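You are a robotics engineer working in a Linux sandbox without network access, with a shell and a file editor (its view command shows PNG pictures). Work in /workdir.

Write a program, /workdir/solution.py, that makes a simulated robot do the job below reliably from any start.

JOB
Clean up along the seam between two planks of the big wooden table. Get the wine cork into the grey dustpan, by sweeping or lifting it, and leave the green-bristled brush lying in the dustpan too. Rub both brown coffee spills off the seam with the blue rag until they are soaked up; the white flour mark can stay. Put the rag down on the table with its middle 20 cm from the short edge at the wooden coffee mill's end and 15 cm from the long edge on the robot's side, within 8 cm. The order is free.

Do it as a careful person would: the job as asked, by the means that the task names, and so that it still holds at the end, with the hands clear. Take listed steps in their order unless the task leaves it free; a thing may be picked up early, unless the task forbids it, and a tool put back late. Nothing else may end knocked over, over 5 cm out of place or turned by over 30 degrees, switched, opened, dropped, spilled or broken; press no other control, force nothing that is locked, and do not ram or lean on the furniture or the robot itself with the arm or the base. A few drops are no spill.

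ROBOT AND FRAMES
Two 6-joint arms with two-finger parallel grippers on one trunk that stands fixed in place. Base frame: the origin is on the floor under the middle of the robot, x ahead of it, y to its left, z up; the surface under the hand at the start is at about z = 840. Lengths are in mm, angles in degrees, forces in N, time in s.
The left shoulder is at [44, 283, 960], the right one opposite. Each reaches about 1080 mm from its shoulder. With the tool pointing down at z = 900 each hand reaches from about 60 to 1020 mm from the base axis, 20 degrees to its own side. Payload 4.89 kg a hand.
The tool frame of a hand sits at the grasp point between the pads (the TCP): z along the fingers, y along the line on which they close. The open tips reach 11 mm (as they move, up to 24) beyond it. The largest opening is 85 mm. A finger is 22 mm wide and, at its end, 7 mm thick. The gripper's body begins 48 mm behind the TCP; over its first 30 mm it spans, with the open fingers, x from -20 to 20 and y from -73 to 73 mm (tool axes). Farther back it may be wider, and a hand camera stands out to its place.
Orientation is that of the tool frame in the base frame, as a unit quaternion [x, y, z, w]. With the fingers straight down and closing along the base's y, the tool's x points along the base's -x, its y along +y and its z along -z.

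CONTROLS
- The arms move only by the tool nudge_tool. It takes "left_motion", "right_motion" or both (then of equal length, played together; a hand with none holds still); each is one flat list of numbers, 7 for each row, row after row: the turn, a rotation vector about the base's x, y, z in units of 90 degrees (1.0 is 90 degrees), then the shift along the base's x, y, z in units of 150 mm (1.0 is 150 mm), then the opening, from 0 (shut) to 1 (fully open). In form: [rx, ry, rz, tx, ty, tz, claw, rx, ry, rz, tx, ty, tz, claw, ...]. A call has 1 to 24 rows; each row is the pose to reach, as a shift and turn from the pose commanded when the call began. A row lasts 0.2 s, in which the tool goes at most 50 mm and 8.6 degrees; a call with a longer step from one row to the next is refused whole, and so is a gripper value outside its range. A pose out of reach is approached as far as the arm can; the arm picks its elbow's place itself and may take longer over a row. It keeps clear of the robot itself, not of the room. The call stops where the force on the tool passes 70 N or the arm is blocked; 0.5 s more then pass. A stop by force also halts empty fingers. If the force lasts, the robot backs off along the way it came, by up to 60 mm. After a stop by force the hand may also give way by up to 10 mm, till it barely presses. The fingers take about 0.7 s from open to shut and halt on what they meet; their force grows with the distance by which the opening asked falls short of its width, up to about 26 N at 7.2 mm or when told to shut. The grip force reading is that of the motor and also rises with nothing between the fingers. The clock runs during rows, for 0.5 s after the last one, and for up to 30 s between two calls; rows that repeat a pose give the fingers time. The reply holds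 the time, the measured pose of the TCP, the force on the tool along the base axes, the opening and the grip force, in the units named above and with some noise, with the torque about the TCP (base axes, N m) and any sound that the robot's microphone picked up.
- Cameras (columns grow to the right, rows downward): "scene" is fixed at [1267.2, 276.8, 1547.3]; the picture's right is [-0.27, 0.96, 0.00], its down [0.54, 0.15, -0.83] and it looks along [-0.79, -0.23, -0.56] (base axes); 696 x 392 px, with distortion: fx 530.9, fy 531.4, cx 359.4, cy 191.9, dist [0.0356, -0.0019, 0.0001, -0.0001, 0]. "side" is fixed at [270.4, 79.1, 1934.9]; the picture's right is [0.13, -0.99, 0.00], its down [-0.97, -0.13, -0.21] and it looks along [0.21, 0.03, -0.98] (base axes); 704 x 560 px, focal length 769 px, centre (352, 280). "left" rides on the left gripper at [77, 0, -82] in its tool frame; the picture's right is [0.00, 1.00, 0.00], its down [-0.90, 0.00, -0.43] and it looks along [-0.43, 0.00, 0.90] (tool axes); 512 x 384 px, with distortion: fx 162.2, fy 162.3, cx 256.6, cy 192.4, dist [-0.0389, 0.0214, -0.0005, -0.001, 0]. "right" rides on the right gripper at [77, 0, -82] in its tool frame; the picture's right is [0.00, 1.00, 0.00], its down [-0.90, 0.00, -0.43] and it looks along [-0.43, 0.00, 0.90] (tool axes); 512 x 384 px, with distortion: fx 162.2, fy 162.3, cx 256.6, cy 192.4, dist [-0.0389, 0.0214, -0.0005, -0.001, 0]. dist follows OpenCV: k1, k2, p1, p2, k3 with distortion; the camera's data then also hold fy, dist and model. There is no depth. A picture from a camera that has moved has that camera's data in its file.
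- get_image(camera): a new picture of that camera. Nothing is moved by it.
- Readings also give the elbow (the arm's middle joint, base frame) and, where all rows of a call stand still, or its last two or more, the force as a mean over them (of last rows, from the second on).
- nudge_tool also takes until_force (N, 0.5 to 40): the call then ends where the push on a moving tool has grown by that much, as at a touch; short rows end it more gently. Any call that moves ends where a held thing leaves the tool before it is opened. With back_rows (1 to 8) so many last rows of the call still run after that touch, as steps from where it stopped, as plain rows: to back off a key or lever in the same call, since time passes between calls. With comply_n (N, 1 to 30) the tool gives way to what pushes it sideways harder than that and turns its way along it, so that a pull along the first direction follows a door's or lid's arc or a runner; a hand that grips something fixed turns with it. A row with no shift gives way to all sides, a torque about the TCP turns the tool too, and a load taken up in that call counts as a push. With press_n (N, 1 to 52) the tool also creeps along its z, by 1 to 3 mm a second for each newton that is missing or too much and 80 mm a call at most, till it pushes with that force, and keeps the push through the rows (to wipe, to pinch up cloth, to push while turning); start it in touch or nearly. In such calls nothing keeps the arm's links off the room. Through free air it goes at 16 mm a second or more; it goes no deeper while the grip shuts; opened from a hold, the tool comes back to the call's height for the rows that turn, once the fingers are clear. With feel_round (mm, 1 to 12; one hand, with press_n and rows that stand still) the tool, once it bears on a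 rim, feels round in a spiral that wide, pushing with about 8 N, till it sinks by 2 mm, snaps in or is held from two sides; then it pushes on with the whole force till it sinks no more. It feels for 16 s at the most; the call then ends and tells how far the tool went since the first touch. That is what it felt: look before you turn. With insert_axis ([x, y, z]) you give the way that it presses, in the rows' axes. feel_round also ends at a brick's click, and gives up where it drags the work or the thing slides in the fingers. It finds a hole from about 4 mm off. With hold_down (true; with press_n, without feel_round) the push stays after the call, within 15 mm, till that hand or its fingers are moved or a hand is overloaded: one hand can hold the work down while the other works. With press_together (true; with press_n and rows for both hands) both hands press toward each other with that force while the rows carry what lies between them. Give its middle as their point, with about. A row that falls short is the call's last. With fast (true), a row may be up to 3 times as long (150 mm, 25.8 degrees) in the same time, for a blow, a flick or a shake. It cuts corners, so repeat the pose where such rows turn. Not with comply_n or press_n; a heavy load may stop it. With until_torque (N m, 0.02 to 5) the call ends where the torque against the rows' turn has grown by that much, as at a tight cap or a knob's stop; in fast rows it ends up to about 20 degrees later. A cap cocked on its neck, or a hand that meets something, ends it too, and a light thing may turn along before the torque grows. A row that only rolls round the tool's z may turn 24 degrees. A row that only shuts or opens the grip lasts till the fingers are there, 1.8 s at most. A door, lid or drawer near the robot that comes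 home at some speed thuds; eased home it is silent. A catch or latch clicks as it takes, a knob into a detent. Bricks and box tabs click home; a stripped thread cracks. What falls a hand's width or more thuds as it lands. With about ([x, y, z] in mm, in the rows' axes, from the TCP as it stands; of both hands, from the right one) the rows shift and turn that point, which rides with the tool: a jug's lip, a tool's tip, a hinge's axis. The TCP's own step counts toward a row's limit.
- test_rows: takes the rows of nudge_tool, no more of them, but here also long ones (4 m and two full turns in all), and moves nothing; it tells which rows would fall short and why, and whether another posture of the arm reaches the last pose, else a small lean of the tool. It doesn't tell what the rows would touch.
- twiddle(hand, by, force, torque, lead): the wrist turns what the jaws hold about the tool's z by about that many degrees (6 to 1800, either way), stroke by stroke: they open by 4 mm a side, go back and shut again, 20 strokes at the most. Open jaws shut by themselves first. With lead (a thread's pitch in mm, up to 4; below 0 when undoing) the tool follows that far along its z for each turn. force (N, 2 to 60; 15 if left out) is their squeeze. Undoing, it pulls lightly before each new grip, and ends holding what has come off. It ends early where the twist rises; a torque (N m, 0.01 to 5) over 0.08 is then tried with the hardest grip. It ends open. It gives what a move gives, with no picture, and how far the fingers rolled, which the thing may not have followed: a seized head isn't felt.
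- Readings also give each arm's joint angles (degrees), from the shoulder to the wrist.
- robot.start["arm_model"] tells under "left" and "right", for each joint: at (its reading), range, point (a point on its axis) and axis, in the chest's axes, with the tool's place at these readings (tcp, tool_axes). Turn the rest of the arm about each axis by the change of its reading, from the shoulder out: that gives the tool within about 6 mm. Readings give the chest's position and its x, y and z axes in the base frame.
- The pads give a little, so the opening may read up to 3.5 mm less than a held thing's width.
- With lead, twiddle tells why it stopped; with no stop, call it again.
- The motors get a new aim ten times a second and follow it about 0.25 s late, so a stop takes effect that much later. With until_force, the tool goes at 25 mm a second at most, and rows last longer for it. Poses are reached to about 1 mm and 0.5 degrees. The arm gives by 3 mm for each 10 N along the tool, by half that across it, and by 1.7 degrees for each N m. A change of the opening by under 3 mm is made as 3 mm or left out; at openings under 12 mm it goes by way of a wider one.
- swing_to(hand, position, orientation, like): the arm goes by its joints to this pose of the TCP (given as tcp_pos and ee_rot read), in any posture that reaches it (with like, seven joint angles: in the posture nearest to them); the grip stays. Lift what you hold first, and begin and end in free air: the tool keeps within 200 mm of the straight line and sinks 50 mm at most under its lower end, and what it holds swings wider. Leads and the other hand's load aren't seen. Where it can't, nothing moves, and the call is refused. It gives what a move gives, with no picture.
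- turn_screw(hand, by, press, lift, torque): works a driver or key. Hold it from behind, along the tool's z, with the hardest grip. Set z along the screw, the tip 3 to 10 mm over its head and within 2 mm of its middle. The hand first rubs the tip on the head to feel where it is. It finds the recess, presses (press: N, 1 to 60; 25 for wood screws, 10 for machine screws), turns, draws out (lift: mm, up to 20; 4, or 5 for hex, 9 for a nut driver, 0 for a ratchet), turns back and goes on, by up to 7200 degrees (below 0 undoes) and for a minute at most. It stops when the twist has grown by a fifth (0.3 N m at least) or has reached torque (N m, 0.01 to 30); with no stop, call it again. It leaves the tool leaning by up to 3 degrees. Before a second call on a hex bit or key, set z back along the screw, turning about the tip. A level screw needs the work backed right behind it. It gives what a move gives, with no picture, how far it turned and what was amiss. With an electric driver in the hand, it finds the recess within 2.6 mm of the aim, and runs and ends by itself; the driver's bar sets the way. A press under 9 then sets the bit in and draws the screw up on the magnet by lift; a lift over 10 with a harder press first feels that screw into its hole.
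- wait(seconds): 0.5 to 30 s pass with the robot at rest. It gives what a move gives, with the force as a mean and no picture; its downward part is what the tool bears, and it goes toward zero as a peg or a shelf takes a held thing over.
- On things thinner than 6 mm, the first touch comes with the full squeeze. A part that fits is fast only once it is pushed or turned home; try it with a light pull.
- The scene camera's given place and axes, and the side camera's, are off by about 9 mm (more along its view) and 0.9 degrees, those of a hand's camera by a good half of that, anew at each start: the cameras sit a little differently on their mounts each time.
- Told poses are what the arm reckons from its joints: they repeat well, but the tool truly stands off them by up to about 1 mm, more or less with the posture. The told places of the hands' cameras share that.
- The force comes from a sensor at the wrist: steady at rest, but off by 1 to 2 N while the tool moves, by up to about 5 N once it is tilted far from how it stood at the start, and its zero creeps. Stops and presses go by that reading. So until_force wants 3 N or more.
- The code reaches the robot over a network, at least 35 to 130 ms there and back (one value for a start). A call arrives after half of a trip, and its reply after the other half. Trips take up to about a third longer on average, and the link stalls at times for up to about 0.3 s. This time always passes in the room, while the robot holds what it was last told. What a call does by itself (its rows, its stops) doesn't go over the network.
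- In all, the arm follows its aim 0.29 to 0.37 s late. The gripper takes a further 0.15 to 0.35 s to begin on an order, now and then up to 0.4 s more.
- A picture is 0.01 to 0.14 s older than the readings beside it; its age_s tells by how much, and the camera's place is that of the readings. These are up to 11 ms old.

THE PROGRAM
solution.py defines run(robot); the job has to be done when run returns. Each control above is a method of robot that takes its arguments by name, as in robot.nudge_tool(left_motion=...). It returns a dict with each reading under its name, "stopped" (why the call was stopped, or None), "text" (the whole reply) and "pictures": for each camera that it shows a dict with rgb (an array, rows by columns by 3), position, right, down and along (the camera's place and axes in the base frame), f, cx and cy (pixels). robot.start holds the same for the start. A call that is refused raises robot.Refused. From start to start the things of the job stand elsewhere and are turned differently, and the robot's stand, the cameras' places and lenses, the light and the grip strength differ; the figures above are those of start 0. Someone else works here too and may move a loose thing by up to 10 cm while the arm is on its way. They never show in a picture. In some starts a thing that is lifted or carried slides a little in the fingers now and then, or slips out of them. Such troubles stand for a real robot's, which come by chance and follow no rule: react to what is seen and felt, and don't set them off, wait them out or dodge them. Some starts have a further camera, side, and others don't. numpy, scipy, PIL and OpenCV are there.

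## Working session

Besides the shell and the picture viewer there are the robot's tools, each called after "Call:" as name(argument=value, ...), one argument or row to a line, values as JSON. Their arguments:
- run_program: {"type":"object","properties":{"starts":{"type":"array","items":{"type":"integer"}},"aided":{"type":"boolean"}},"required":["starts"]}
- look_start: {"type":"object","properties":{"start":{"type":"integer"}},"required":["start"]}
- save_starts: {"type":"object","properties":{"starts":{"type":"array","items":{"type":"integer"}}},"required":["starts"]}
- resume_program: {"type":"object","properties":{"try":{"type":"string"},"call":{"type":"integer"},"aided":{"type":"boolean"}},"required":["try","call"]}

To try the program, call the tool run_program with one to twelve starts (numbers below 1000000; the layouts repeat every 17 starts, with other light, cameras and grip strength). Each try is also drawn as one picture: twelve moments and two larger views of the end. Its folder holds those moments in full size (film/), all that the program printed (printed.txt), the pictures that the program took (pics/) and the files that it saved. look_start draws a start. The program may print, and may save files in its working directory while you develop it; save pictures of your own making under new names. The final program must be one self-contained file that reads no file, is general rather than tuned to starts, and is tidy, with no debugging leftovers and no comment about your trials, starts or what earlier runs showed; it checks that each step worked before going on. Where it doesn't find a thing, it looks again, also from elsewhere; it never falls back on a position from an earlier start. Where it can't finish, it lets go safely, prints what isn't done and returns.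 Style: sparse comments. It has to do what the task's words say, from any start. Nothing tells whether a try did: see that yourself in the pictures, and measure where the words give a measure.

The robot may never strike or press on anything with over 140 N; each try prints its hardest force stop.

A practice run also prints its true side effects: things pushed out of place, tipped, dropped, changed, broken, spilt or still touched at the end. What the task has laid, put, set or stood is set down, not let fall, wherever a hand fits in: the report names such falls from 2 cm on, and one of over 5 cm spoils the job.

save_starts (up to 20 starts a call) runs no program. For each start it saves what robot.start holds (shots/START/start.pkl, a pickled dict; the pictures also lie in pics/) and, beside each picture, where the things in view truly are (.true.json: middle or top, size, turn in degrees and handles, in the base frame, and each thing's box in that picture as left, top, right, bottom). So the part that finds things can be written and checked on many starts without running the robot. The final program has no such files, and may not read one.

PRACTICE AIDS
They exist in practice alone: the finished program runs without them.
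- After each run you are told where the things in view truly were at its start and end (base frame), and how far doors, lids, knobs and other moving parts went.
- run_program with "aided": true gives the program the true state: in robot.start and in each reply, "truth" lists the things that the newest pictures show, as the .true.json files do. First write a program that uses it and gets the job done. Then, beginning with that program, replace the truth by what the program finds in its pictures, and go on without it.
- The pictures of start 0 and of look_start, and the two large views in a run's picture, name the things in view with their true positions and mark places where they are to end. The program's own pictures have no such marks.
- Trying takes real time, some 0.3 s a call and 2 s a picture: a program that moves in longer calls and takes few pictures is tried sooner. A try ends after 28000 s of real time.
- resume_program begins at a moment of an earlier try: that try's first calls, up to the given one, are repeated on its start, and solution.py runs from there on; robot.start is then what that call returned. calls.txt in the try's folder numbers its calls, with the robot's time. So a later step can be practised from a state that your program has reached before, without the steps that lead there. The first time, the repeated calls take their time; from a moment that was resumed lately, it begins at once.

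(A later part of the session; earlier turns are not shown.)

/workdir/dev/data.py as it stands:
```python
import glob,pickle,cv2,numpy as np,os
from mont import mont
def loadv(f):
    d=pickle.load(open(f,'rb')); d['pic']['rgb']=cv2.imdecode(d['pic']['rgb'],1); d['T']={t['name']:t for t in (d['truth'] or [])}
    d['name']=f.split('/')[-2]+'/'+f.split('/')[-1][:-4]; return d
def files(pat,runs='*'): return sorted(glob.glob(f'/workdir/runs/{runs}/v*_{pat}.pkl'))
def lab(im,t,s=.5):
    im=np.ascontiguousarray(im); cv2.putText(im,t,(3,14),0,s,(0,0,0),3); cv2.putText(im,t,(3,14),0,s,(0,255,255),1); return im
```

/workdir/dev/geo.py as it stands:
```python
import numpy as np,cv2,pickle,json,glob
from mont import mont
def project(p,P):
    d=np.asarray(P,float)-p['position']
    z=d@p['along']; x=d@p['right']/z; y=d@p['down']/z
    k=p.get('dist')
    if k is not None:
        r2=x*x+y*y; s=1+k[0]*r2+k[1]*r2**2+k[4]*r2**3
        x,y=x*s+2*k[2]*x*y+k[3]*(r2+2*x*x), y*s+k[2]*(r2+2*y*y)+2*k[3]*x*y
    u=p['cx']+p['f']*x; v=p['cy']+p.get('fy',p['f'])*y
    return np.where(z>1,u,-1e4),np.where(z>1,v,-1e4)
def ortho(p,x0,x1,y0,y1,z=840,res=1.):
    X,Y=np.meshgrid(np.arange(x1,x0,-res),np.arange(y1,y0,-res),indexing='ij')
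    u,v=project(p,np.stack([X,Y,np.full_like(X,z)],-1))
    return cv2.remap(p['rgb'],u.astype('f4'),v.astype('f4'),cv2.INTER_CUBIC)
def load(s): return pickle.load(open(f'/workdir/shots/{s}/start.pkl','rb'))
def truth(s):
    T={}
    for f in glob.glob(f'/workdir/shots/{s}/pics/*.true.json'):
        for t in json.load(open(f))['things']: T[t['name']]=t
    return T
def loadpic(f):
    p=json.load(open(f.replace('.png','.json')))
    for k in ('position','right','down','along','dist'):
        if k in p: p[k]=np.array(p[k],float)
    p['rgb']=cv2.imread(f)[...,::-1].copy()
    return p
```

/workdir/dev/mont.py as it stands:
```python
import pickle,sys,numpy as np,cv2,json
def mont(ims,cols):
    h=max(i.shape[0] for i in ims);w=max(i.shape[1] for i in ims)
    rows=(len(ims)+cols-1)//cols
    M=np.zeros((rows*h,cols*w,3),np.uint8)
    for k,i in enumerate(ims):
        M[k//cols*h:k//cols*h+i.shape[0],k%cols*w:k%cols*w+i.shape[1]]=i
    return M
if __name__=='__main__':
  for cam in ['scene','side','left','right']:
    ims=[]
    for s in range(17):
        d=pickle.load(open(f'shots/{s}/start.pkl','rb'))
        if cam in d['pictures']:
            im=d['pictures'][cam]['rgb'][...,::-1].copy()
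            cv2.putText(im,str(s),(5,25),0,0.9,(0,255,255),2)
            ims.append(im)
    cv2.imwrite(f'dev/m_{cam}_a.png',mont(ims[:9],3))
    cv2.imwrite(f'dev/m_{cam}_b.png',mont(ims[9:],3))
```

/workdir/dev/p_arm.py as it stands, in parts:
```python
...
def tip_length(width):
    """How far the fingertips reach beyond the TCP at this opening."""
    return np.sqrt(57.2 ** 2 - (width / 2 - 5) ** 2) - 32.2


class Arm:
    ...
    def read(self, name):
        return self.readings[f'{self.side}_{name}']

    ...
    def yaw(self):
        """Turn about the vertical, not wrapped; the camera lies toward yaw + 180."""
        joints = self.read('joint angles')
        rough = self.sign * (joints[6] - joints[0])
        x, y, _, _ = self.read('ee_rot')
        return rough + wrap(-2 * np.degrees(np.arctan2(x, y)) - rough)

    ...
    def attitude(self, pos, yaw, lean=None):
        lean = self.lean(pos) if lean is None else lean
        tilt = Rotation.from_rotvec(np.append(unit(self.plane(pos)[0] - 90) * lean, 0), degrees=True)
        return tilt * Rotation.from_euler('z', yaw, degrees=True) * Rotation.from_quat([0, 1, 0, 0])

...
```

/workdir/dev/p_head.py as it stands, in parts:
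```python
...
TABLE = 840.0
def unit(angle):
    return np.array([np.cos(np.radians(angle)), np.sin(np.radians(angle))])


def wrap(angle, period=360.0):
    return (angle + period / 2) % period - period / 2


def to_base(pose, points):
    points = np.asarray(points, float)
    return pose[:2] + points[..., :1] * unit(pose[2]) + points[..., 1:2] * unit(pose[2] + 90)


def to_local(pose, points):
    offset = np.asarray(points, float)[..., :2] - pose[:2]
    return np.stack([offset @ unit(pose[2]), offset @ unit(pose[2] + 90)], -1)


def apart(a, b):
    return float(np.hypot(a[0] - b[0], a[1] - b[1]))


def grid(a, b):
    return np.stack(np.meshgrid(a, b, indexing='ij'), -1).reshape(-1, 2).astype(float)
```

```bash
cd /workdir; cat > dev/p_vision.py <<'E'

# ---------------------------------------------------------------- pictures

def ramp(value, zero, one):
    return np.clip((value - zero) / (one - zero), 0, 1)


def at_height(points, height):
    return np.concatenate([points, np.full_like(points[..., :1], TABLE + height)], -1)


class View:
    """A picture as logs of brightness, green/red and blue/red, relative to the table's wood."""

    def __init__(self, picture, wood=None, hand=None):
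        self.picture, self.eye = picture, np.array(picture['position'], float)
        rgb = cv2.GaussianBlur(np.asarray(picture['rgb'], np.float32), (0, 0), 0.6) + 4
        self.colour = np.log(np.dstack([rgb.mean(2), rgb[..., 1] / rgb[..., 0], rgb[..., 2] / rgb[..., 0]]))
        self.free = np.ones(rgb.shape[:2], np.uint8)
        if hand is not None:
            self.hide_gripper(*hand)
        self.wood = self.measure_wood(wood)
        self.colour -= self.wood

    def project(self, points):
        cam, ray = self.picture, np.asarray(points, float) - self.eye
        depth = np.maximum(ray @ cam['along'], 1e-3)
        x, y = np.clip(ray @ cam['right'] / depth, -4, 4), np.clip(ray @ cam['down'] / depth, -4, 4)
        k1, k2, p1, p2, k3 = cam['dist'] if cam.get('dist') is not None else np.zeros(5)
        r2 = x * x + y * y
        scale = np.maximum(1 + r2 * (k1 + r2 * (k2 + r2 * k3)), 0.5)
        u = cam['cx'] + cam['f'] * (x * scale + 2 * p1 * x * y + p2 * (r2 + 2 * x * x))
        v = cam['cy'] + cam.get('fy', cam['f']) * (y * scale + 2 * p2 * x * y + p1 * (r2 + 2 * y * y))
        return np.clip(np.stack([u, v], -1), -3000, 3000).astype(np.float32)

    def sample(self, image, points):
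        pixels = self.project(points)
        values = cv2.remap(image, pixels.reshape(len(pixels), -1, 2), None, cv2.INTER_LINEAR)
        return values.reshape(pixels.shape[:-1] + image.shape[2:])

    def hide_gripper(self, pos, attitude, width):
        inner, tip = width / 2, tip_length(width)
        slices = [(11, inner, inner + 8, tip), (13, inner, inner + 16, tip - 36),
                  (20, inner, inner + 36, tip - 48), (20, 0, 75, -70)]
        for side in (-1, 1):
            for pair in zip(slices, slices[1:]):
                corners = [(x, side * y, z) for half, *ys, z in pair for x in (-half, half) for y in ys]
                outline = self.project(pos + attitude.apply(corners)).astype(np.int32)
                cv2.fillConvexPoly(self.free, cv2.convexHull(outline), 0)
        self.free[int(self.picture['cy'] + 0.62 * self.picture['f']):] = 0
        self.free = cv2.erode(self.free, cv2.getStructuringElement(cv2.MORPH_ELLIPSE, (23, 23)))

    def measure_wood(self, before):
        points = at_height(grid(np.arange(400, 900, 8), np.arange(-330, 400, 8)), 0)
        colours = self.sample(self.colour, points)[self.sample(self.free, points) > 0]
        guess, spread = (np.array([5.0, -0.23, -0.56]), [0.7, 0.14, 0.3]) if before is None else (before, [0.6, 0.06, 0.14])
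        wood = colours[(abs(colours - guess) < spread).all(1)]
        return (np.median(wood, 0) if len(wood) > 60 else guess).astype(np.float32)


class Chart:
    """A square of the level plane at some height above the table, seen from straight above."""

    def __init__(self, view, middle, half, cell, height=0.0):
        steps = np.arange(-half, half + cell / 2, cell)
        self.cell = cell
        self.xy = np.stack(np.meshgrid(middle[0] + steps, middle[1] + steps, indexing='ij'), -1)
        points = at_height(self.xy, height)
        self.free = view.sample(view.free, points) > 0
        self.colour = view.sample(view.colour, points) * self.free[..., None]
        self.light, self.green, self.blue = np.moveaxis(self.colour, -1, 0)

    def match(self, layers, angles):
        """Best (score, pose) for each angle; a layer is (evidence, points of the thing, weights)."""
        found = []
        for angle in angles:
            total = 0
            for evidence, points, weights in layers:
                cells = np.round(to_base(np.array([0, 0, angle]), points) / self.cell).astype(int)
                size = abs(cells).max()
                kernel = np.zeros((2 * size + 1,) * 2, np.float32)
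                np.add.at(kernel, tuple((cells + size).T), weights)
                total = total + cv2.filter2D(np.float32(evidence), -1, kernel, borderType=cv2.BORDER_CONSTANT)
            best = np.unravel_index(np.argmax(total), total.shape)
            found.append((float(total[best]), np.append(self.xy[best], angle)))
        return sorted(found, key=lambda item: -item[0])

    def blobs(self, mask):
        count, labels = cv2.connectedComponents(np.uint8(mask))
        sizes = np.bincount(labels.ravel())
        return [labels == k for k in sorted(range(1, count), key=lambda k: -sizes[k])[:12]]

    def disc(self, radius):
        return cv2.getStructuringElement(cv2.MORPH_ELLIPSE, (2 * max(round(radius / self.cell), 1) + 1,) * 2)


def climb(score, pose, steps):
    """Improve a pose by ever smaller steps in x, y and yaw."""
    moves = np.array(np.meshgrid(*[(0, -1, 1)] * 3)).reshape(3, -1).T * np.array(steps, float)
    for scale in (1, 0.5, 0.25, 0.125):
        for _ in range(12):
            scores = score(pose + moves * scale)
            best = int(np.argmax(scores))
            pose = pose + moves[best] * scale
            if best == 0:
                break
    return float(scores[best]), pose


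def placed(poses, points):
    """Points (along, across, height) of a thing at each of several poses."""
    cos, sin = unit(poses[:, 2:3])
    x = poses[:, 0:1] + points[:, 0] * cos - points[:, 1] * sin
    y = poses[:, 1:2] + points[:, 0] * sin + points[:, 1] * cos
    return np.stack([x, y, np.broadcast_to(TABLE + points[:, 2], x.shape)], -1)


def raised(points, height):
    return np.column_stack([points, np.broadcast_to(height, len(points))])


def greenness(green, blue):
    return ramp(green, 0.2, 0.32) * ramp(green - blue, -0.25, -0.1)


def blueness(green, blue):
    return ramp(blue, 0.7, 0.95) * ramp(blue - green, 0.3, 0.5)


def greyness(green, blue):
    return ramp(blue, 0.15, 0.33) * (1 - greenness(green, blue)) * (1 - blueness(green, blue))


# ---------------------------------------------------------------- finding things

WORK_MIDDLE, WORK_HALF = (620, 0), 520

# The brush points from its middle toward the bristles.
BRUSH_HEAD = grid(np.arange(45, 102, 4), np.arange(-16, 17, 4))
BRUSH_RIM = np.vstack([grid(np.arange(45, 102, 4), [-25, -21, 21, 25]), grid([36, 40, 106, 110], np.arange(-16, 17, 4))])
BRUSH_HANDLE = np.arange(-88, 37, 4.0)


def find_brush(view, near=None, lift=0.0):
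    light, green, blue = np.moveaxis(view.colour, -1, 0)
    bristles = greenness(green, blue) * ramp(light, 0.1, -0.1) * view.free
    tint = -(green + 0.5 * blue)
    flank = 14 + 5 * ramp(BRUSH_HANDLE, -20, 40)
    strips = np.array([[(a, b, 9 + lift) for a, b in zip(BRUSH_HANDLE, across)]
                       for across in (0 * flank - 4, 0 * flank + 4, -flank, flank)]).reshape(-1, 3)

    def head(poses):
        return (view.sample(bristles, placed(poses, raised(BRUSH_HEAD, 8 + lift))).mean(1)
                - view.sample(bristles, placed(poses, raised(BRUSH_RIM, 8 + lift))).mean(1))

    def handle(poses):
        points = placed(poses, strips)
        tints = view.sample(tint, points).reshape(len(poses), 4, -1)
        free = view.sample(view.free, points).reshape(len(poses), 4, -1).all(1)
        ridge = tints[:, :2].mean(1) - tints[:, 2:].max(1)
        return (np.clip(ridge / 0.1, -0.3, 1) * free).mean(1)

    def from_head(poses):
        return np.column_stack([poses[:, :2] - 73 * unit(poses[:, 2]).T, poses[:, 2]])

    def score(poses):
        return head(from_head(poses)) + 0.5 * handle(from_head(poses))

    chart = Chart(view, *((WORK_MIDDLE, WORK_HALF) if near is None else (near, 230)), 3, 8 + lift)
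    mask = cv2.morphologyEx(np.uint8(view.sample(bristles, at_height(chart.xy, 8 + lift)) > 0.5),
                            cv2.MORPH_CLOSE, chart.disc(5))
    fits = []
    for blob in chart.blobs(mask):
        if 900 < blob.sum() * chart.cell ** 2 < 5500:
            poses = np.array([[*chart.xy[blob].mean(0), angle] for angle in range(0, 360, 3)])
            fits.append(climb(score, poses[np.argmax(score(poses))], (3, 3, 2)))
    best, pose = max(fits, key=lambda fit: fit[0], default=(0, None))
    debug_score('brush', best)  #DEBUG
    return from_head(pose[None])[0] if best > 0.55 else None


def capsule(points):
    """Distance from the core of a lying cork."""
    return np.hypot(np.maximum(abs(points[:, 0]) - 13, 0), points[:, 1])


CORK_AREA = grid(np.arange(-38, 39, 1.5), np.arange(-24, 25, 1.5))
CORK_INSIDE = CORK_AREA[capsule(CORK_AREA) < 10.5]
CORK_RIM = CORK_AREA[(capsule(CORK_AREA) > 14) & (capsule(CORK_AREA) < 23)]


def find_cork(view, near=None):
    """The cork is a small patchy blob on a plain ground."""
    middle, half, cell = (WORK_MIDDLE, WORK_HALF, 2.0) if near is None else (near, 150, 1.25)
    chart = Chart(view, middle, half, cell, 11)
    coded = np.uint8(np.clip(chart.colour * [50, 100, 80] + 128, 0, 255))
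    ground, fine = ((np.float32(cv2.medianBlur(coded, 2 * round(radius / cell) + 1)) - 128) / np.float32([50, 100, 80])
                    for radius in (34, 2.5))
    change = fine - ground
    odd = np.maximum(ramp(abs(change[..., 2]), 0.05, 0.16), ramp(abs(change[..., 0]), 0.35, 0.7))
    slope = np.hypot(*np.gradient(fine[..., 0], cell)) + np.hypot(*np.gradient(fine[..., 2], cell))
    busy = ramp(cv2.GaussianBlur(slope, (0, 0), 2 / cell), 0.015, 0.05)
    other = np.maximum(np.maximum(greenness(fine[..., 1], fine[..., 2]), blueness(fine[..., 1], fine[..., 2])),
                       ramp(fine[..., 2], -0.45, -0.7))
    inside = odd * busy * (1 - other) * chart.free
    outside = odd * (1 - cv2.dilate(np.float32(other), chart.disc(4))) * chart.free + 0.4 * ~chart.free
    for _ in range(4):
        layers = [(inside, CORK_INSIDE, 1 / len(CORK_INSIDE)), (outside, CORK_RIM, -1 / len(CORK_RIM))]
        best, pose = chart.match(layers, range(0, 180, 15 if near is None else 5))[0]
        if best < 0.3:
            break
        light, _, blue = view.sample(view.colour, at_height(to_base(pose, CORK_INSIDE), 11)).T
        (dark, bright), (warm, pale) = np.percentile(light, [8, 92]), np.percentile(blue, [8, 92])
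        debug_score('cork', best, pose, dark, bright, warm, pale)  #DEBUG
        if dark < -0.35 and bright - dark > 0.35 and -0.6 < warm < 0.22 and pale > 0.08:
            return pose
        inside[np.linalg.norm(chart.xy - pose[:2], axis=-1) < 25] = 0
    return None


# The dustpan points from the middle of its lip's edge toward the handle.
def pan_half_width(along):
    return 122.5 - 0.035 * along


def pan_wall_height(along):
    return 57 * ramp(along, 5, 165)


def pan_outline(outward):
    """Points along the pan's outline, at its foot and at its rim."""
    along, across = np.arange(8, 213, 8.0), np.arange(-112, 113, 8.0)
    sides = [np.column_stack([along, s * (pan_half_width(along) + outward)]) for s in (-1, 1)]
    points = np.vstack(sides + [grid([-outward], across), grid([219 + outward], across[abs(across) > 25])])
    return raised(points, 0), raised(points, pan_wall_height(points[:, 0]))


PAN_LIP = raised(grid([8, 22, 34, 41], np.arange(-112, 113, 16)), 2)
PAN_FLOOR = raised(grid([49, 56, 80, 120, 170], np.arange(-98, 99, 14)), 3)
PAN_INNER, PAN_OUTER = ([np.vstack(level) for level in zip(*(pan_outline(s * d) for d in (3, 9)))] for s in (-1, 1))


def find_pan(view, near=None):
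    light, green, blue = np.moveaxis(view.colour, -1, 0)
    grey = greyness(green, blue)
    grey = np.maximum(grey, ramp(light, -1.0, -1.4) * ramp(blue, -0.1, 0.1))
    sure = view.free * ramp(light, 0.4, 0.15) * (1 - np.maximum(greenness(green, blue), blueness(green, blue)))
    dark = ramp(light, -0.55, -0.85)
    body, lip, floor = (np.float32((2 * e - 1) * sure) for e in (grey, grey * dark, grey * (1 - dark)))

    def votes(poses):
        inner = np.minimum(*(view.sample(body, placed(poses, p)) for p in PAN_INNER))
        outer = np.minimum(*(view.sample(body, placed(poses, p)) for p in PAN_OUTER))
        return np.hstack([inner, -outer, 2 * view.sample(lip, placed(poses, PAN_LIP)),
                          view.sample(floor, placed(poses, PAN_FLOOR))])

    if near is None:
        chart = Chart(view, WORK_MIDDLE, WORK_HALF + 100, 8)
        maps = [view.sample(e, at_height(chart.xy, 0)) for e in (lip, floor, -body)]
        shapes = PAN_LIP[:, :2], PAN_FLOOR[:, :2], grid([-30, -12], np.arange(-112, 113, 16))
        starts = [pose for _, pose in chart.match([(m, s, 1 / len(s)) for m, s in zip(maps, shapes)], range(0, 360, 6))[:4]]
        fits = [climb(lambda poses: votes(poses).mean(1), pose, (6, 6, 3)) for pose in starts]
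    else:
        fits = [climb(lambda poses: votes(poses).mean(1) - (((poses - near) / [150, 150, 50]) ** 2).sum(1), near, (6, 6, 2))]
    pose = max(fits, key=lambda fit: fit[0])[1]
    cast = votes(pose[None])[0]
    share, agreement = abs(cast).mean(), cast.sum() / max(abs(cast).sum(), 1)
    debug_score('pan', share, agreement)  #DEBUG
    return pose if agreement > 0.6 and share > (0.6 if near is None else 0.1) else None


def find_corner(view):
    """The table's near right corner; its yaw points along the short edge."""
    chart = Chart(view, (450, -300), 600, 5)
    wood = np.clip((chart.green + 0.1) / 0.05, -1, 1) * ramp(chart.blue, 0.35, 0.2) * chart.free
    length, depth = np.arange(5, 420, 5), np.arange(5, 36, 5)
    band = np.vstack([grid(length, depth), grid(depth, length)])
    beyond = np.vstack([grid(length, -depth), grid(-depth, length)])
    best, pose = chart.match([(wood, band, 0.5 / len(band)), (wood, beyond, -0.5 / len(band))], range(-24, 25, 2))[0]
    debug_score('corner', best)  #DEBUG
    return pose if best > 0.35 else None


def find_rag(view, near=None):
    """The points of the table that the rag covers."""
    chart = Chart(view, *((WORK_MIDDLE, WORK_HALF) if near is None else (near, 260)), 3, 5)
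    mask = np.uint8((blueness(chart.green, chart.blue) > 0.5) & (chart.light < 0.1) & (chart.light > -1.6))
    for blob in chart.blobs(cv2.morphologyEx(mask, cv2.MORPH_OPEN, chart.disc(6))):
        if 3000 < blob.sum() * chart.cell ** 2 < 65000 and np.median(chart.blue[blob]) > 1.0:
            return chart.xy[blob]
    return None


def find_spills(view, corner):
    """Dark brown patches with bare wood around them, as point sets, the largest first."""
    chart = Chart(view, WORK_MIDDLE, WORK_HALF, 2)
    inward = to_local(corner, chart.xy)
    brown = (chart.green < -0.2) & (chart.blue < -0.45) & (chart.light < -0.3)
    brown &= (inward.min(-1) > 20) & (inward[..., 0] < 620)
    wood = (abs(chart.green - 0.03) < 0.12) & (chart.blue > -0.25) & (chart.light > -0.6)
    mask = cv2.morphologyEx(np.uint8(brown), cv2.MORPH_CLOSE, chart.disc(4))
    spills = []
    for blob in chart.blobs(cv2.morphologyEx(mask, cv2.MORPH_OPEN, chart.disc(4))):
        inner, outer = (cv2.dilate(np.uint8(blob), chart.disc(r)) > 0 for r in (8, 24))
        around = outer & ~inner & chart.free
        area, colour = blob.sum() * chart.cell ** 2, np.median(chart.colour[blob], 0)
        if 400 < area < 9000 and around.any():
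            debug_score('spill', chart.xy[blob].mean(0), area, colour, wood[around].mean(), np.median(chart.colour[around], 0))  #DEBUG
            if colour[0] < -0.55 and colour[1] < -0.27 and wood[around].mean() > 0.65 and abs(np.median(chart.green[around])) < 0.07:
                spills.append(chart.xy[blob])
    return spills

E
cat > dev/ev.py <<'E'
import sys,time
from data import *
from geo import load,truth,ortho
SC=[]
def debug_score(*a): SC.append(a)
for f in ('p_head','p_vision','p_arm'): exec(open(f'/workdir/dev/{f}.py').read())
def hand(r,cam):
    return (np.array(r[cam+'_tcp_pos']),Rotation.from_quat(r[cam+'_ee_rot']),r[cam+'_grip_width']) if cam in('left','right') else None
def shots(cams,rng=range(57)):
    for s in rng:
        d=load(s);T=truth(s)
        for c in cams: yield f'{s}_{c}',View(d['pictures'][c],None,hand(d,c)),T,d
WOOD={}
def runviews(pat,runs='*'):
    for f in files(pat,runs):
        d=loadv(f); run=f.split('/')[-2]; key=(run,d['camera'])
        if not d['T']: continue
        if key not in WOOD:
            for g in files('*',run):
                e=loadv(g)
                if e['camera']==d['camera']: WOOD[key]=View(e['pic'],None,hand(e['readings'],e['camera'])).wood; break
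        yield d['name'],View(d['pic'],WOOD[key],hand(d['readings'],d['camera'])),d['T'],d
def tp(T,n):
    if n not in T: return None
    t=T[n]; p=np.array([*t['centre'][:2],t.get('yaw',0)],float)
    return np.array([*(p[:2]+171.5*unit(p[2])),p[2]+180]) if n=='dustpan' else p
def R(x): return [np.round(np.array(v,float),2).tolist() if not isinstance(v,str) else v for v in x]
def test(title,it,name,fn,period=360,tol=(20,10),show=6):
    E=[];bad=[];S=[];t0=time.time()
    for nm,v,T,d in it:
        t=tp(T,name)
        if t is None: continue
        SC.clear(); p=fn(v,t,T)
        if p is None: bad.append((nm,None,[R(s[1:]) for s in SC][:2])); continue
        e=(apart(p,t),abs(wrap(p[2]-t[2],period)))
        if e[0]>tol[0] or e[1]>tol[1]: bad.append((nm,R(e),R(SC[-1][1:])))
        else: E.append(e); S.append([x for x in SC[-1][1:] if np.ndim(x)==0])
    E=np.array(E);S=np.array(S)
    print(title,f'ok {len(E)} bad {len(bad)} {(time.time()-t0)/max(len(E)+len(bad),1):.2f}s',*(('err',np.round(np.median(E,0),1),np.round(E.max(0),1),'score',np.round(S.min(0),2),np.round(S.max(0),2)) if len(E) else ()))
    for b in bad[:show]: print('    ',*b)
    return bad
E
cd dev; python3 - <<'E'
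from ev import *
ims=[]
for t in ['survey','cork1','brushput1','ragheld']:
  for run in ['005_start15','005_start6']:
    n,v,T,d=next(runviews(t,run)); im=d['pic']['rgb'][...,::-1].copy()
    cv2.drawContours(im,cv2.findContours(v.free,cv2.RETR_LIST,1)[0],-1,(0,255,0),1)
    p=tp(T,'dustpan')
    for pts in pan_outline(0):
        for u in v.project(placed(p[None],pts))[0]: cv2.circle(im,tuple(int(x) for x in u),1,(0,0,255),-1)
    ims.append(im)
cv2.imwrite('o.png',mont(ims,4))
for c in ['right','left','scene','side']:
    test('brush '+c,shots([c]),'pastry brush',lambda v,t,T:find_brush(v),tol=(45,10),show=4)
for t in ['survey','brush0','brush1','brush2','brushheld','brushput?','brushdone']:
    test('brush '+t,runviews(t),'pastry brush',lambda v,t,T:find_brush(v,t+[10,10,0],T['pastry brush']['centre'][2]-846))
E
```

```text
brush right ok 57 bad 0 0.05s err [6.5 1.2] [17.5  4. ] score [0.89] [1.36]
brush left ok 51 bad 6 0.04s err [7.7 1.5] [27.6  6.5] score [0.83] [1.19]
     2_left [146.46, 178.0] [0.92]
     5_left [148.41, 176.5] [1.01]
     19_left None [[0.0]]
     37_left None [[0.0]]
brush scene ok 54 bad 3 0.04s err [18.3  2.5] [35.6  7.5] score [0.86] [1.34]
     11_scene [48.3, 8.5] [1.05]
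     26_scene [56.14, 2.25] [1.2]
     28_scene [49.79, 1.5] [1.02]
brush side ok 57 bad 0 0.05s err [7.1 1.2] [20.4  5.2] score [0.83] [1.38]
brush survey ok 31 bad 2 0.05s err [7.  0.5] [17.4  3.8] score [0.93] [1.46]
     005_start3/v016_survey [20.97, 1.0] [1.33]
     005_start3/v024_survey [21.57, 0.75] [1.33]
brush brush0 ok 17 bad 0 0.02s err [3.7 1.8] [12.4  3. ] score [1.12] [1.33]
brush brush1 ok 15 bad 1 0.02s err [4.4 1. ] [10.5  3.2] score [0.98] [1.41]
     005_start7/v010_brush1 [33.65, 0.5] [1.37]
brush brush2 ok 13 bad 1 0.02s err [4.2 1.2] [9.  2.2] score [0.95] [1.32]
     005_start3/v011_brush2 None [[0.0]]
brush brushheld ok 10 bad 4 0.02s err [4.8 0.2] [9.8 1.2] score [0.82] [1.02]
     005_start3/v012_brushheld None [[0.0]]
     005_start6/v012_brushheld [145.35, 177.75] [0.94]
     005_start6/v019_brushheld [146.33, 179.5] [0.94]
     005_start6/v024_brushheld [147.26, 179.5] [0.92]
brush brushput? ok 20 bad 2 0.02s err [3.9 1. ] [10.3  4.2] score [0.84] [1.08]
     005_start3/v013_brushput0 None [[0.0]]
     005_start3/v014_brushput1 None [[0.0]]
brush brushdone ok 11 bad 0 0.02s err [4.2 0.8] [11.5  2.2] score [1.28] [1.48]
```

View /workdir/dev/o.png

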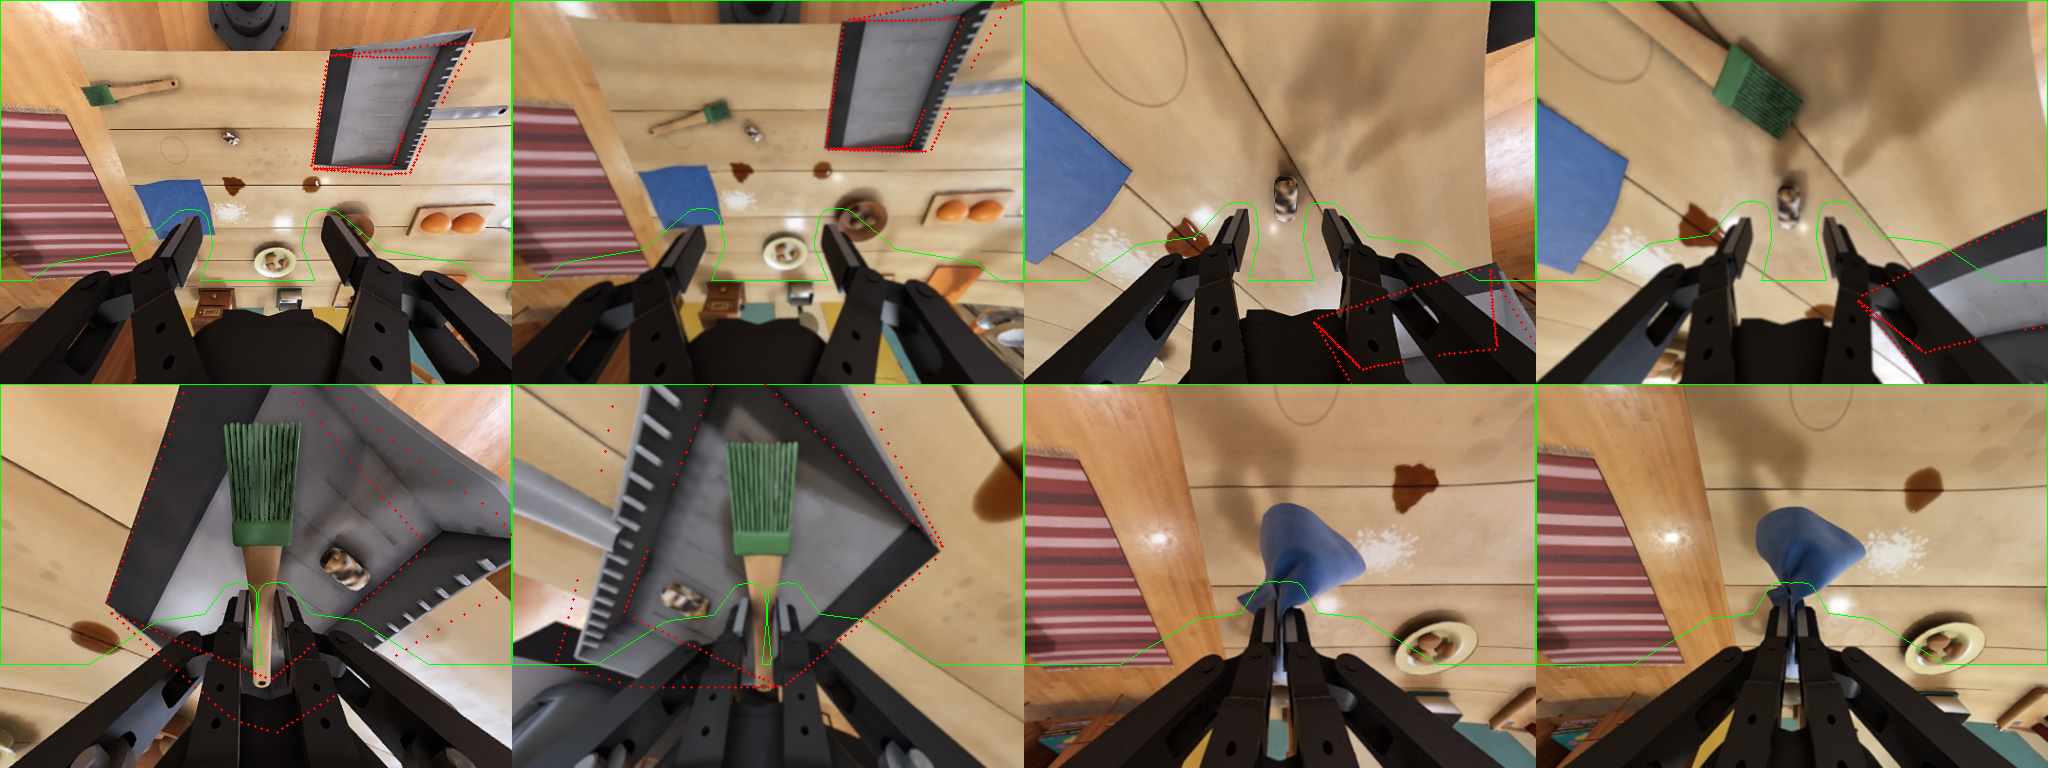

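```bash
cd /workdir/dev; python3 - <<'E'
from ev import *
import ev
from scipy.optimize import minimize
V=[(v,tp(T,'dustpan')) for n,v,T,d in list(shots(['right','left','scene'],range(0,17,2)))+list(runviews('*done','005*'))[::2]+list(runviews('brushput1','005*')) if 'dustpan' in T and 'rag' not in n]
def setp(q):
    back,h,slope,a0,a1=q
    def outl(o):
        along, across = np.arange(8, 205, 8.0), np.arange(-108, 109, 8.0)
        sides = [np.column_stack([along, s * (122.5-slope*along + o)]) for s in (-1, 1)]
        pts = np.vstack(sides + [grid([-o], across), grid([back + o], across[abs(across) > 25])])
        return raised(pts, 0), raised(pts, h*ramp(pts[:, 0],a0,a1))
    ev.PAN_INNER, ev.PAN_OUTER = ([np.vstack(level) for level in zip(*(outl(s * d) for d in (1.5,5)))] for s in (-1, 1))
def f(q):
    setp(q); s=0
    for v,t in V:
        SC.clear(); find_pan(v,t); s+=SC[-1][1]*SC[-1][2]
    return -s/len(V)
q=np.array([214,52,.035,5,165.]); b=f(q); print(len(V),b)
for it in range(2):
  for i,st in enumerate(np.array([3,4,.015,12,15])/(1+it)):
    for sg in (1,-1):
        while 1:
            r=q.copy(); r[i]+=sg*st; c=f(r)
            if c<b: q,b=r,c
            else: break
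  print(q,b)
E
```

```text
43 -0.63421917
[2.11e+02 5.60e+01 2.00e-02 5.00e+00 1.80e+02] -0.64545816
[2.11e+02 5.40e+01 1.25e-02 1.10e+01 1.80e+02] -0.6519296
```

```bash
cd /workdir/dev; python3 - <<'E'
s=open('p_vision.py').read()
s=s.replace("122.5 - 0.035 * along","122.5 - 0.015 * along").replace("57 * ramp(along, 5, 165)","54 * ramp(along, 10, 178)").replace("np.arange(8, 213, 8.0)","np.arange(8, 205, 8.0)").replace("219 + outward","212 + outward")
s=s.replace("""def find_brush(view, near=None, lift=0.0):
""","""def find_brush(view, near=None, lift=0.0):
    \"\"\"With a lift, the brush is in the hand, so high above the table and pointing about as in near.\"\"\"
""").replace("""            poses = np.array([[*chart.xy[blob].mean(0), angle] for angle in range(0, 360, 3)])
""","""            angles = near[2] + np.arange(-60, 61, 3) if lift else range(0, 360, 3)
            poses = np.array([[*chart.xy[blob].mean(0), angle] for angle in angles])
""")
open('p_vision.py','w').write(s)
E
cat > t_all.py <<'E'
from ev import *
W=sys.argv[1].split(','); runs=sys.argv[2] if len(sys.argv)>2 else '*'
if 'pan' in W:
  for c in ['right','left','scene','side']:
    test('pan '+c,shots([c]),'dustpan',lambda v,t,T:find_pan(v),tol=(45,6),show=4)
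  for t in ['survey','*done']:
    test('pan '+t,runviews(t,runs),'dustpan',lambda v,t,T:find_pan(v),tol=(25,5),show=3)
  for t in ['corkput0','corkput1','brushput0','brushput1','corkdone','brushdone']:
    test('pan near '+t,runviews(t,runs),'dustpan',lambda v,t,T:find_pan(v,t+[8,-8,2]),tol=(15,4),show=4)
if 'cork' in W:
  for c in ['right','left','scene','side']:
    test('cork '+c,shots([c],range(30)),'cork',lambda v,t,T:find_cork(v),180,tol=(45,90),show=4)
  test('cork survey',runviews('survey',runs),'cork',lambda v,t,T:find_cork(v),180,tol=(25,90))
  for t in ['cork0','cork1','cork2','corkdone','brushput1','brushdone']:
    test('cork near '+t,runviews(t,runs),'cork',lambda v,t,T:find_cork(v,t+[8,-8,2]),180,tol=(15,10),show=4)
E
python3 t_all.py pan,cork
```

```text
pan right ok 50 bad 7 0.26s err [9.  0.4] [24.9  1.1] score [0.66 0.62] [0.99 0.99]
     17_right None [[0.43, 0.95]]
     22_right None [[0.41, 0.99]]
     23_right None [[0.59, 0.99]]
     26_right None [[0.42, 1.0]]
pan left ok 56 bad 1 0.25s err [5.7 0.4] [13.9  1.1] score [0.68 0.79] [1.07 1.  ]
     4_left None [[0.11, 1.0]]
pan scene ok 57 bad 0 0.27s err [17.   0.4] [35.5  1.9] score [0.91 0.69] [1.08 1.  ]
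pan side ok 49 bad 8 0.28s err [6.9 0.4] [26.6  1.1] score [0.82 0.7 ] [1.1 1. ]
     9_side None [[0.95, 0.49]]
     18_side [589.59, 178.5] [0.78, 0.61]
     31_side None [[0.79, 0.48]]
     35_side None [[0.84, 0.44]]
pan survey ok 33 bad 0 0.29s err [5.4 0.4] [16.3  1.1] score [0.72 0.8 ] [1.02 1.  ]
pan *done ok 23 bad 7 0.26s err [7.3 0.4] [15.3  1.5] score [0.61 0.64] [1.01 0.92]
     004_start11/v008_corkdone None [[0.69, 0.52]]
     004_start9/v008_corkdone None [[0.73, 0.47]]
     005_start11/v008_corkdone None [[0.74, 0.48]]
pan near corkput0 ok 6 bad 5 0.02s err [3.2 0.4] [7.8 0.8] score [0.56 0.91] [0.57 1.  ]
     004_start0/v006_corkput0 None [[0.05, 0.77]]
     005_start1/v006_corkput0 None [[0.05, 0.74]]
     005_start13/v006_corkput0 None [[0.07, 0.95]]
     005_start15/v006_corkput0 None [[0.06, 0.9]]
pan near corkput1 ok 10 bad 1 0.02s err [7.7 1.4] [14.3  3.8] score [0.28 0.65] [0.47 0.98]
     005_start5/v007_corkput1 None [[0.28, 0.56]]
pan near brushput0 ok 11 bad 0 0.02s err [3.8 0.2] [11.7  1. ] score [0.33 0.89] [0.57 0.99]
pan near brushput1 ok 11 bad 0 0.02s err [7.2 1. ] [13.2  2. ] score [0.47 0.64] [0.66 0.93]
pan near corkdone ok 11 bad 0 0.02s err [6.5 0.5] [11.1  0.8] score [0.55 0.72] [1.01 0.9 ]
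pan near brushdone ok 11 bad 0 0.02s err [7.3 0.5] [14.  2.] score [0.8  0.64] [0.92 0.91]
cork right ok 24 bad 6 0.43s err [ 9.3 20. ] [15. 61.] score [ 0.54 -1.39 -0.3  -0.42  0.1 ] [ 0.8  -0.64  0.09 -0.11  0.26]
     0_right [223.29, 75.0] [0.64, [620.0, 224.0, 90.0], -1.21, -0.7, 0.19, 0.41]
     5_right None [[0.71, [712.0, 470.0, 0.0], -0.7, -0.24, -0.58, -0.11], [0.64, [780.0, 474.0, 0.0], -0.73, -0.16, -0.59, -0.09]]
     7_right [597.18, 52.0] [0.66, [416.0, -512.0, 0.0], -0.83, 0.02, -0.37, 0.18]
     12_right [401.87, 34.0] [0.59, [622.0, 370.0, 150.0], -1.4, 0.01, 0.22, 0.42]
cork left ok 26 bad 4 0.31s err [ 7.5 18. ] [18.4 74. ] score [ 0.53 -1.1  -0.   -0.28  0.22] [ 0.82 -0.41  0.19  0.06  0.38]
     1_left [430.03, 37.0] [0.68, [384.0, 348.0, 45.0], -1.01, -0.04, -0.14, 0.44]
     4_left [253.53, 7.0] [0.71, [672.0, -164.0, 30.0], -0.39, 0.08, -0.17, 0.75]
     10_left [417.74, 48.0] [0.68, [384.0, 350.0, 60.0], -1.16, -0.07, -0.12, 0.47]
     13_left [400.92, 2.0] [0.7, [372.0, 348.0, 30.0], -1.39, -0.08, -0.08, 0.53]
cork scene ok 12 bad 18 0.36s err [15.  7.] [43.4 30. ] score [ 0.68 -1.06  0.05 -0.34  0.23] [ 0.94 -0.64  0.26  0.04  0.4 ]
     0_scene [407.29, 75.0] [0.6, [308.0, 290.0, 90.0], -1.8, 0.03, -0.32, 0.29]
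     1_scene [375.76, 53.0] [0.61, [274.0, 60.0, 135.0], -1.82, -0.07, -0.21, 0.33]
     4_scene [418.61, 22.0] [0.67, [250.0, -240.0, 15.0], -1.53, -0.3, -0.05, 0.5]
     5_scene [302.68, 63.0] [0.66, [308.0, 226.0, 105.0], -1.94, 0.07, -0.32, 0.18]
cork side ok 14 bad 16 0.39s err [ 6.5 14.5] [23.8 47. ] score [ 0.67 -1.48 -0.24 -0.45  0.12] [ 0.84 -0.97  0.3  -0.14  0.36]
     0_side [519.36, 75.0] [0.79, [750.0, 498.0, 90.0], -0.77, 0.06, -0.47, 0.34]
     1_side [302.22, 53.0] [0.7, [690.0, -292.0, 135.0], -2.5, -0.67, 0.17, 0.61]
     4_side [256.78, 7.0] [0.7, [626.0, -188.0, 30.0], -1.96, -0.74, -0.05, 0.5]
     9_side [232.24, 34.0] [0.74, [470.0, 244.0, 90.0], -2.19, -0.69, 0.2, 0.68]
cork survey ok 31 bad 2 0.35s err [6.7 0. ] [19.9 38. ] score [ 0.63 -1.73 -0.19 -0.32  0.19] [ 0.97 -0.63  0.21 -0.03  0.33]
     005_start3/v024_survey [516.73, 75.0] [0.83, [514.0, -162.0, 165.0], -1.55, -0.46, -0.17, 0.53]
     005_start7/v027_survey [460.99, 75.0] [0.64, [482.0, -102.0, 15.0], -0.94, -0.28, -0.12, 0.82]
cork near cork0 ok 5 bad 6 0.24s err [6.5 7. ] [11. 10.] score [ 0.68 -1.25  0.09 -0.28  0.28] [ 0.81 -0.81  0.25 -0.1   0.35]
     004_start11/v002_cork0 [4.53, 16.0] [0.87, [658.5, -100.5, 10.0], -1.25, 0.15, -0.28, 0.29]
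     004_start9/v002_cork0 [7.62, 39.0] [0.68, [487.0, 10.0, 85.0], -1.14, 0.15, -0.26, 0.32]
     005_start11/v002_cork0 [5.8, 11.0] [0.86, [657.25, -99.25, 5.0], -1.22, 0.13, -0.29, 0.31]
     005_start13/v002_cork0 [15.03, 2.0] [0.72, [508.25, -35.5, 30.0], -0.96, 0.18, -0.11, 0.34]
cork near cork1 ok 7 bad 4 0.25s err [9.5 2. ] [13.3 10. ] score [ 0.62 -1.36 -0.02 -0.29  0.29] [ 0.82 -1.    0.2  -0.12  0.39]
     004_start11/v003_cork1 [4.56, 11.0] [0.84, [658.5, -99.25, 5.0], -1.38, 0.02, -0.33, 0.28]
     004_start9/v003_cork1 [130.21, 59.0] [0.71, [539.5, 135.0, 65.0], -0.98, -0.06, 0.03, 0.6]
     005_start11/v003_cork1 [4.56, 11.0] [0.83, [658.5, -99.25, 5.0], -1.4, -0.0, -0.32, 0.29]
     005_start15/v003_cork1 [21.22, 1.0] [0.73, [587.5, -43.5, 60.0], -1.32, -0.11, -0.38, 0.23]
cork near cork2 ok 4 bad 7 0.26s err [8.2 5. ] [13.4 10. ] score [ 0.53 -1.6  -0.06 -0.25  0.28] [ 0.59 -1.11  0.11 -0.16  0.37]
     004_start0/v004_cork2 [15.85, 20.0] [0.46, [580.25, 0.25, 175.0], -1.2, 0.13, -0.24, 0.38]
     004_start11/v004_cork2 [3.82, 11.0] [0.65, [659.75, -98.0, 5.0], -1.65, -0.11, -0.34, 0.28]
     004_start9/v004_cork2 [123.81, 59.0] [0.7, [534.5, 130.0, 65.0], -1.04, -0.03, 0.1, 0.63]
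     005_start1/v004_cork2 [19.52, 3.0] [0.6, [642.75, -12.25, 85.0], -1.35, -0.19, -0.43, 0.29]
cork near corkdone ok 10 bad 1 0.24s err [2.7 5. ] [11.6 10. ] score [ 0.84 -1.54 -0.17 -0.22  0.25] [ 0.92 -0.94  0.07 -0.05  0.33]
     005_start6/v008_corkdone [0.71, 15.0] [0.88, [453.5, 351.5, 75.0], -1.35, -0.05, -0.14, 0.27]
cork near brushput1 ok 5 bad 6 0.24s err [7.7 5. ] [10.8 10. ] score [ 0.53 -1.78 -0.05 -0.22  0.25] [ 0.94 -1.02  0.16 -0.07  0.39]
     004_start11/v014_brushput1 [12.58, 75.0] [0.55, [493.75, 360.5, 15.0], -0.97, 0.14, -0.09, 0.48]
     004_start9/v014_brushput1 [3.69, 13.0] [0.81, [424.75, 283.25, 50.0], -1.76, -0.06, -0.2, 0.44]
     005_start1/v014_brushput1 [11.49, 45.0] [0.56, [460.0, 310.25, 135.0], -0.93, 0.12, -0.11, 0.44]
     005_start11/v014_brushput1 [11.67, 70.0] [0.54, [493.75, 359.25, 20.0], -0.99, 0.15, -0.05, 0.48]
cork near brushdone ok 10 bad 1 0.23s err [5.4 5. ] [12.1 10. ] score [ 0.9  -1.57 -0.04 -0.17  0.28] [ 0.96 -0.79  0.2  -0.05  0.37]
     004_start9/v015_brushdone [2.06, 13.0] [0.89, [426.0, 284.5, 50.0], -1.18, 0.01, -0.13, 0.39]
```

```bash
cd /workdir/dev; python3 - <<'E'
from ev import *
ims=[]
def g(x,a,b): return cv2.cvtColor(np.uint8(ramp(x,a,b)*255),cv2.COLOR_GRAY2BGR)
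for run,t in [('004_start9','cork0'),('005_start15','cork1'),('005_start11','cork1'),('005_start13','cork0'),('005_start1','survey'),('005_start6','survey'),('005_start3','cork1'),('005_start7','corkdone')]:
    n,v,T,d=next(runviews(t,run)); c=tp(T,'cork'); cell=1.
    ch=Chart(v,c,45,cell,11); rgb=v.sample(d['pic']['rgb'],at_height(ch.xy,11))[...,::-1]
    sm=cv2.medianBlur(np.float32(ch.colour),5)
    gl=np.hypot(*np.gradient(sm[...,0],cell)); gq=np.hypot(*np.gradient(sm[...,2],cell))
    hp=cv2.GaussianBlur(sm[...,0],(0,0),1.2)-cv2.GaussianBlur(sm[...,0],(0,0),4)
    row=[rgb,g(sm[...,0],-1.3,.4),g(sm[...,1],-.2,.2),g(sm[...,2],-.4,.4),g(sm[...,2]-.25*sm[...,0],-.4,.4),g(gl,0,.15),g(gq,0,.06),g(abs(hp),0,.25)]
    ims+=[cv2.resize(x,None,fx=1.7,fy=1.7) for x in row]
cv2.imwrite('o.png',mont(ims,8))
E
```

```text
(no output)
```

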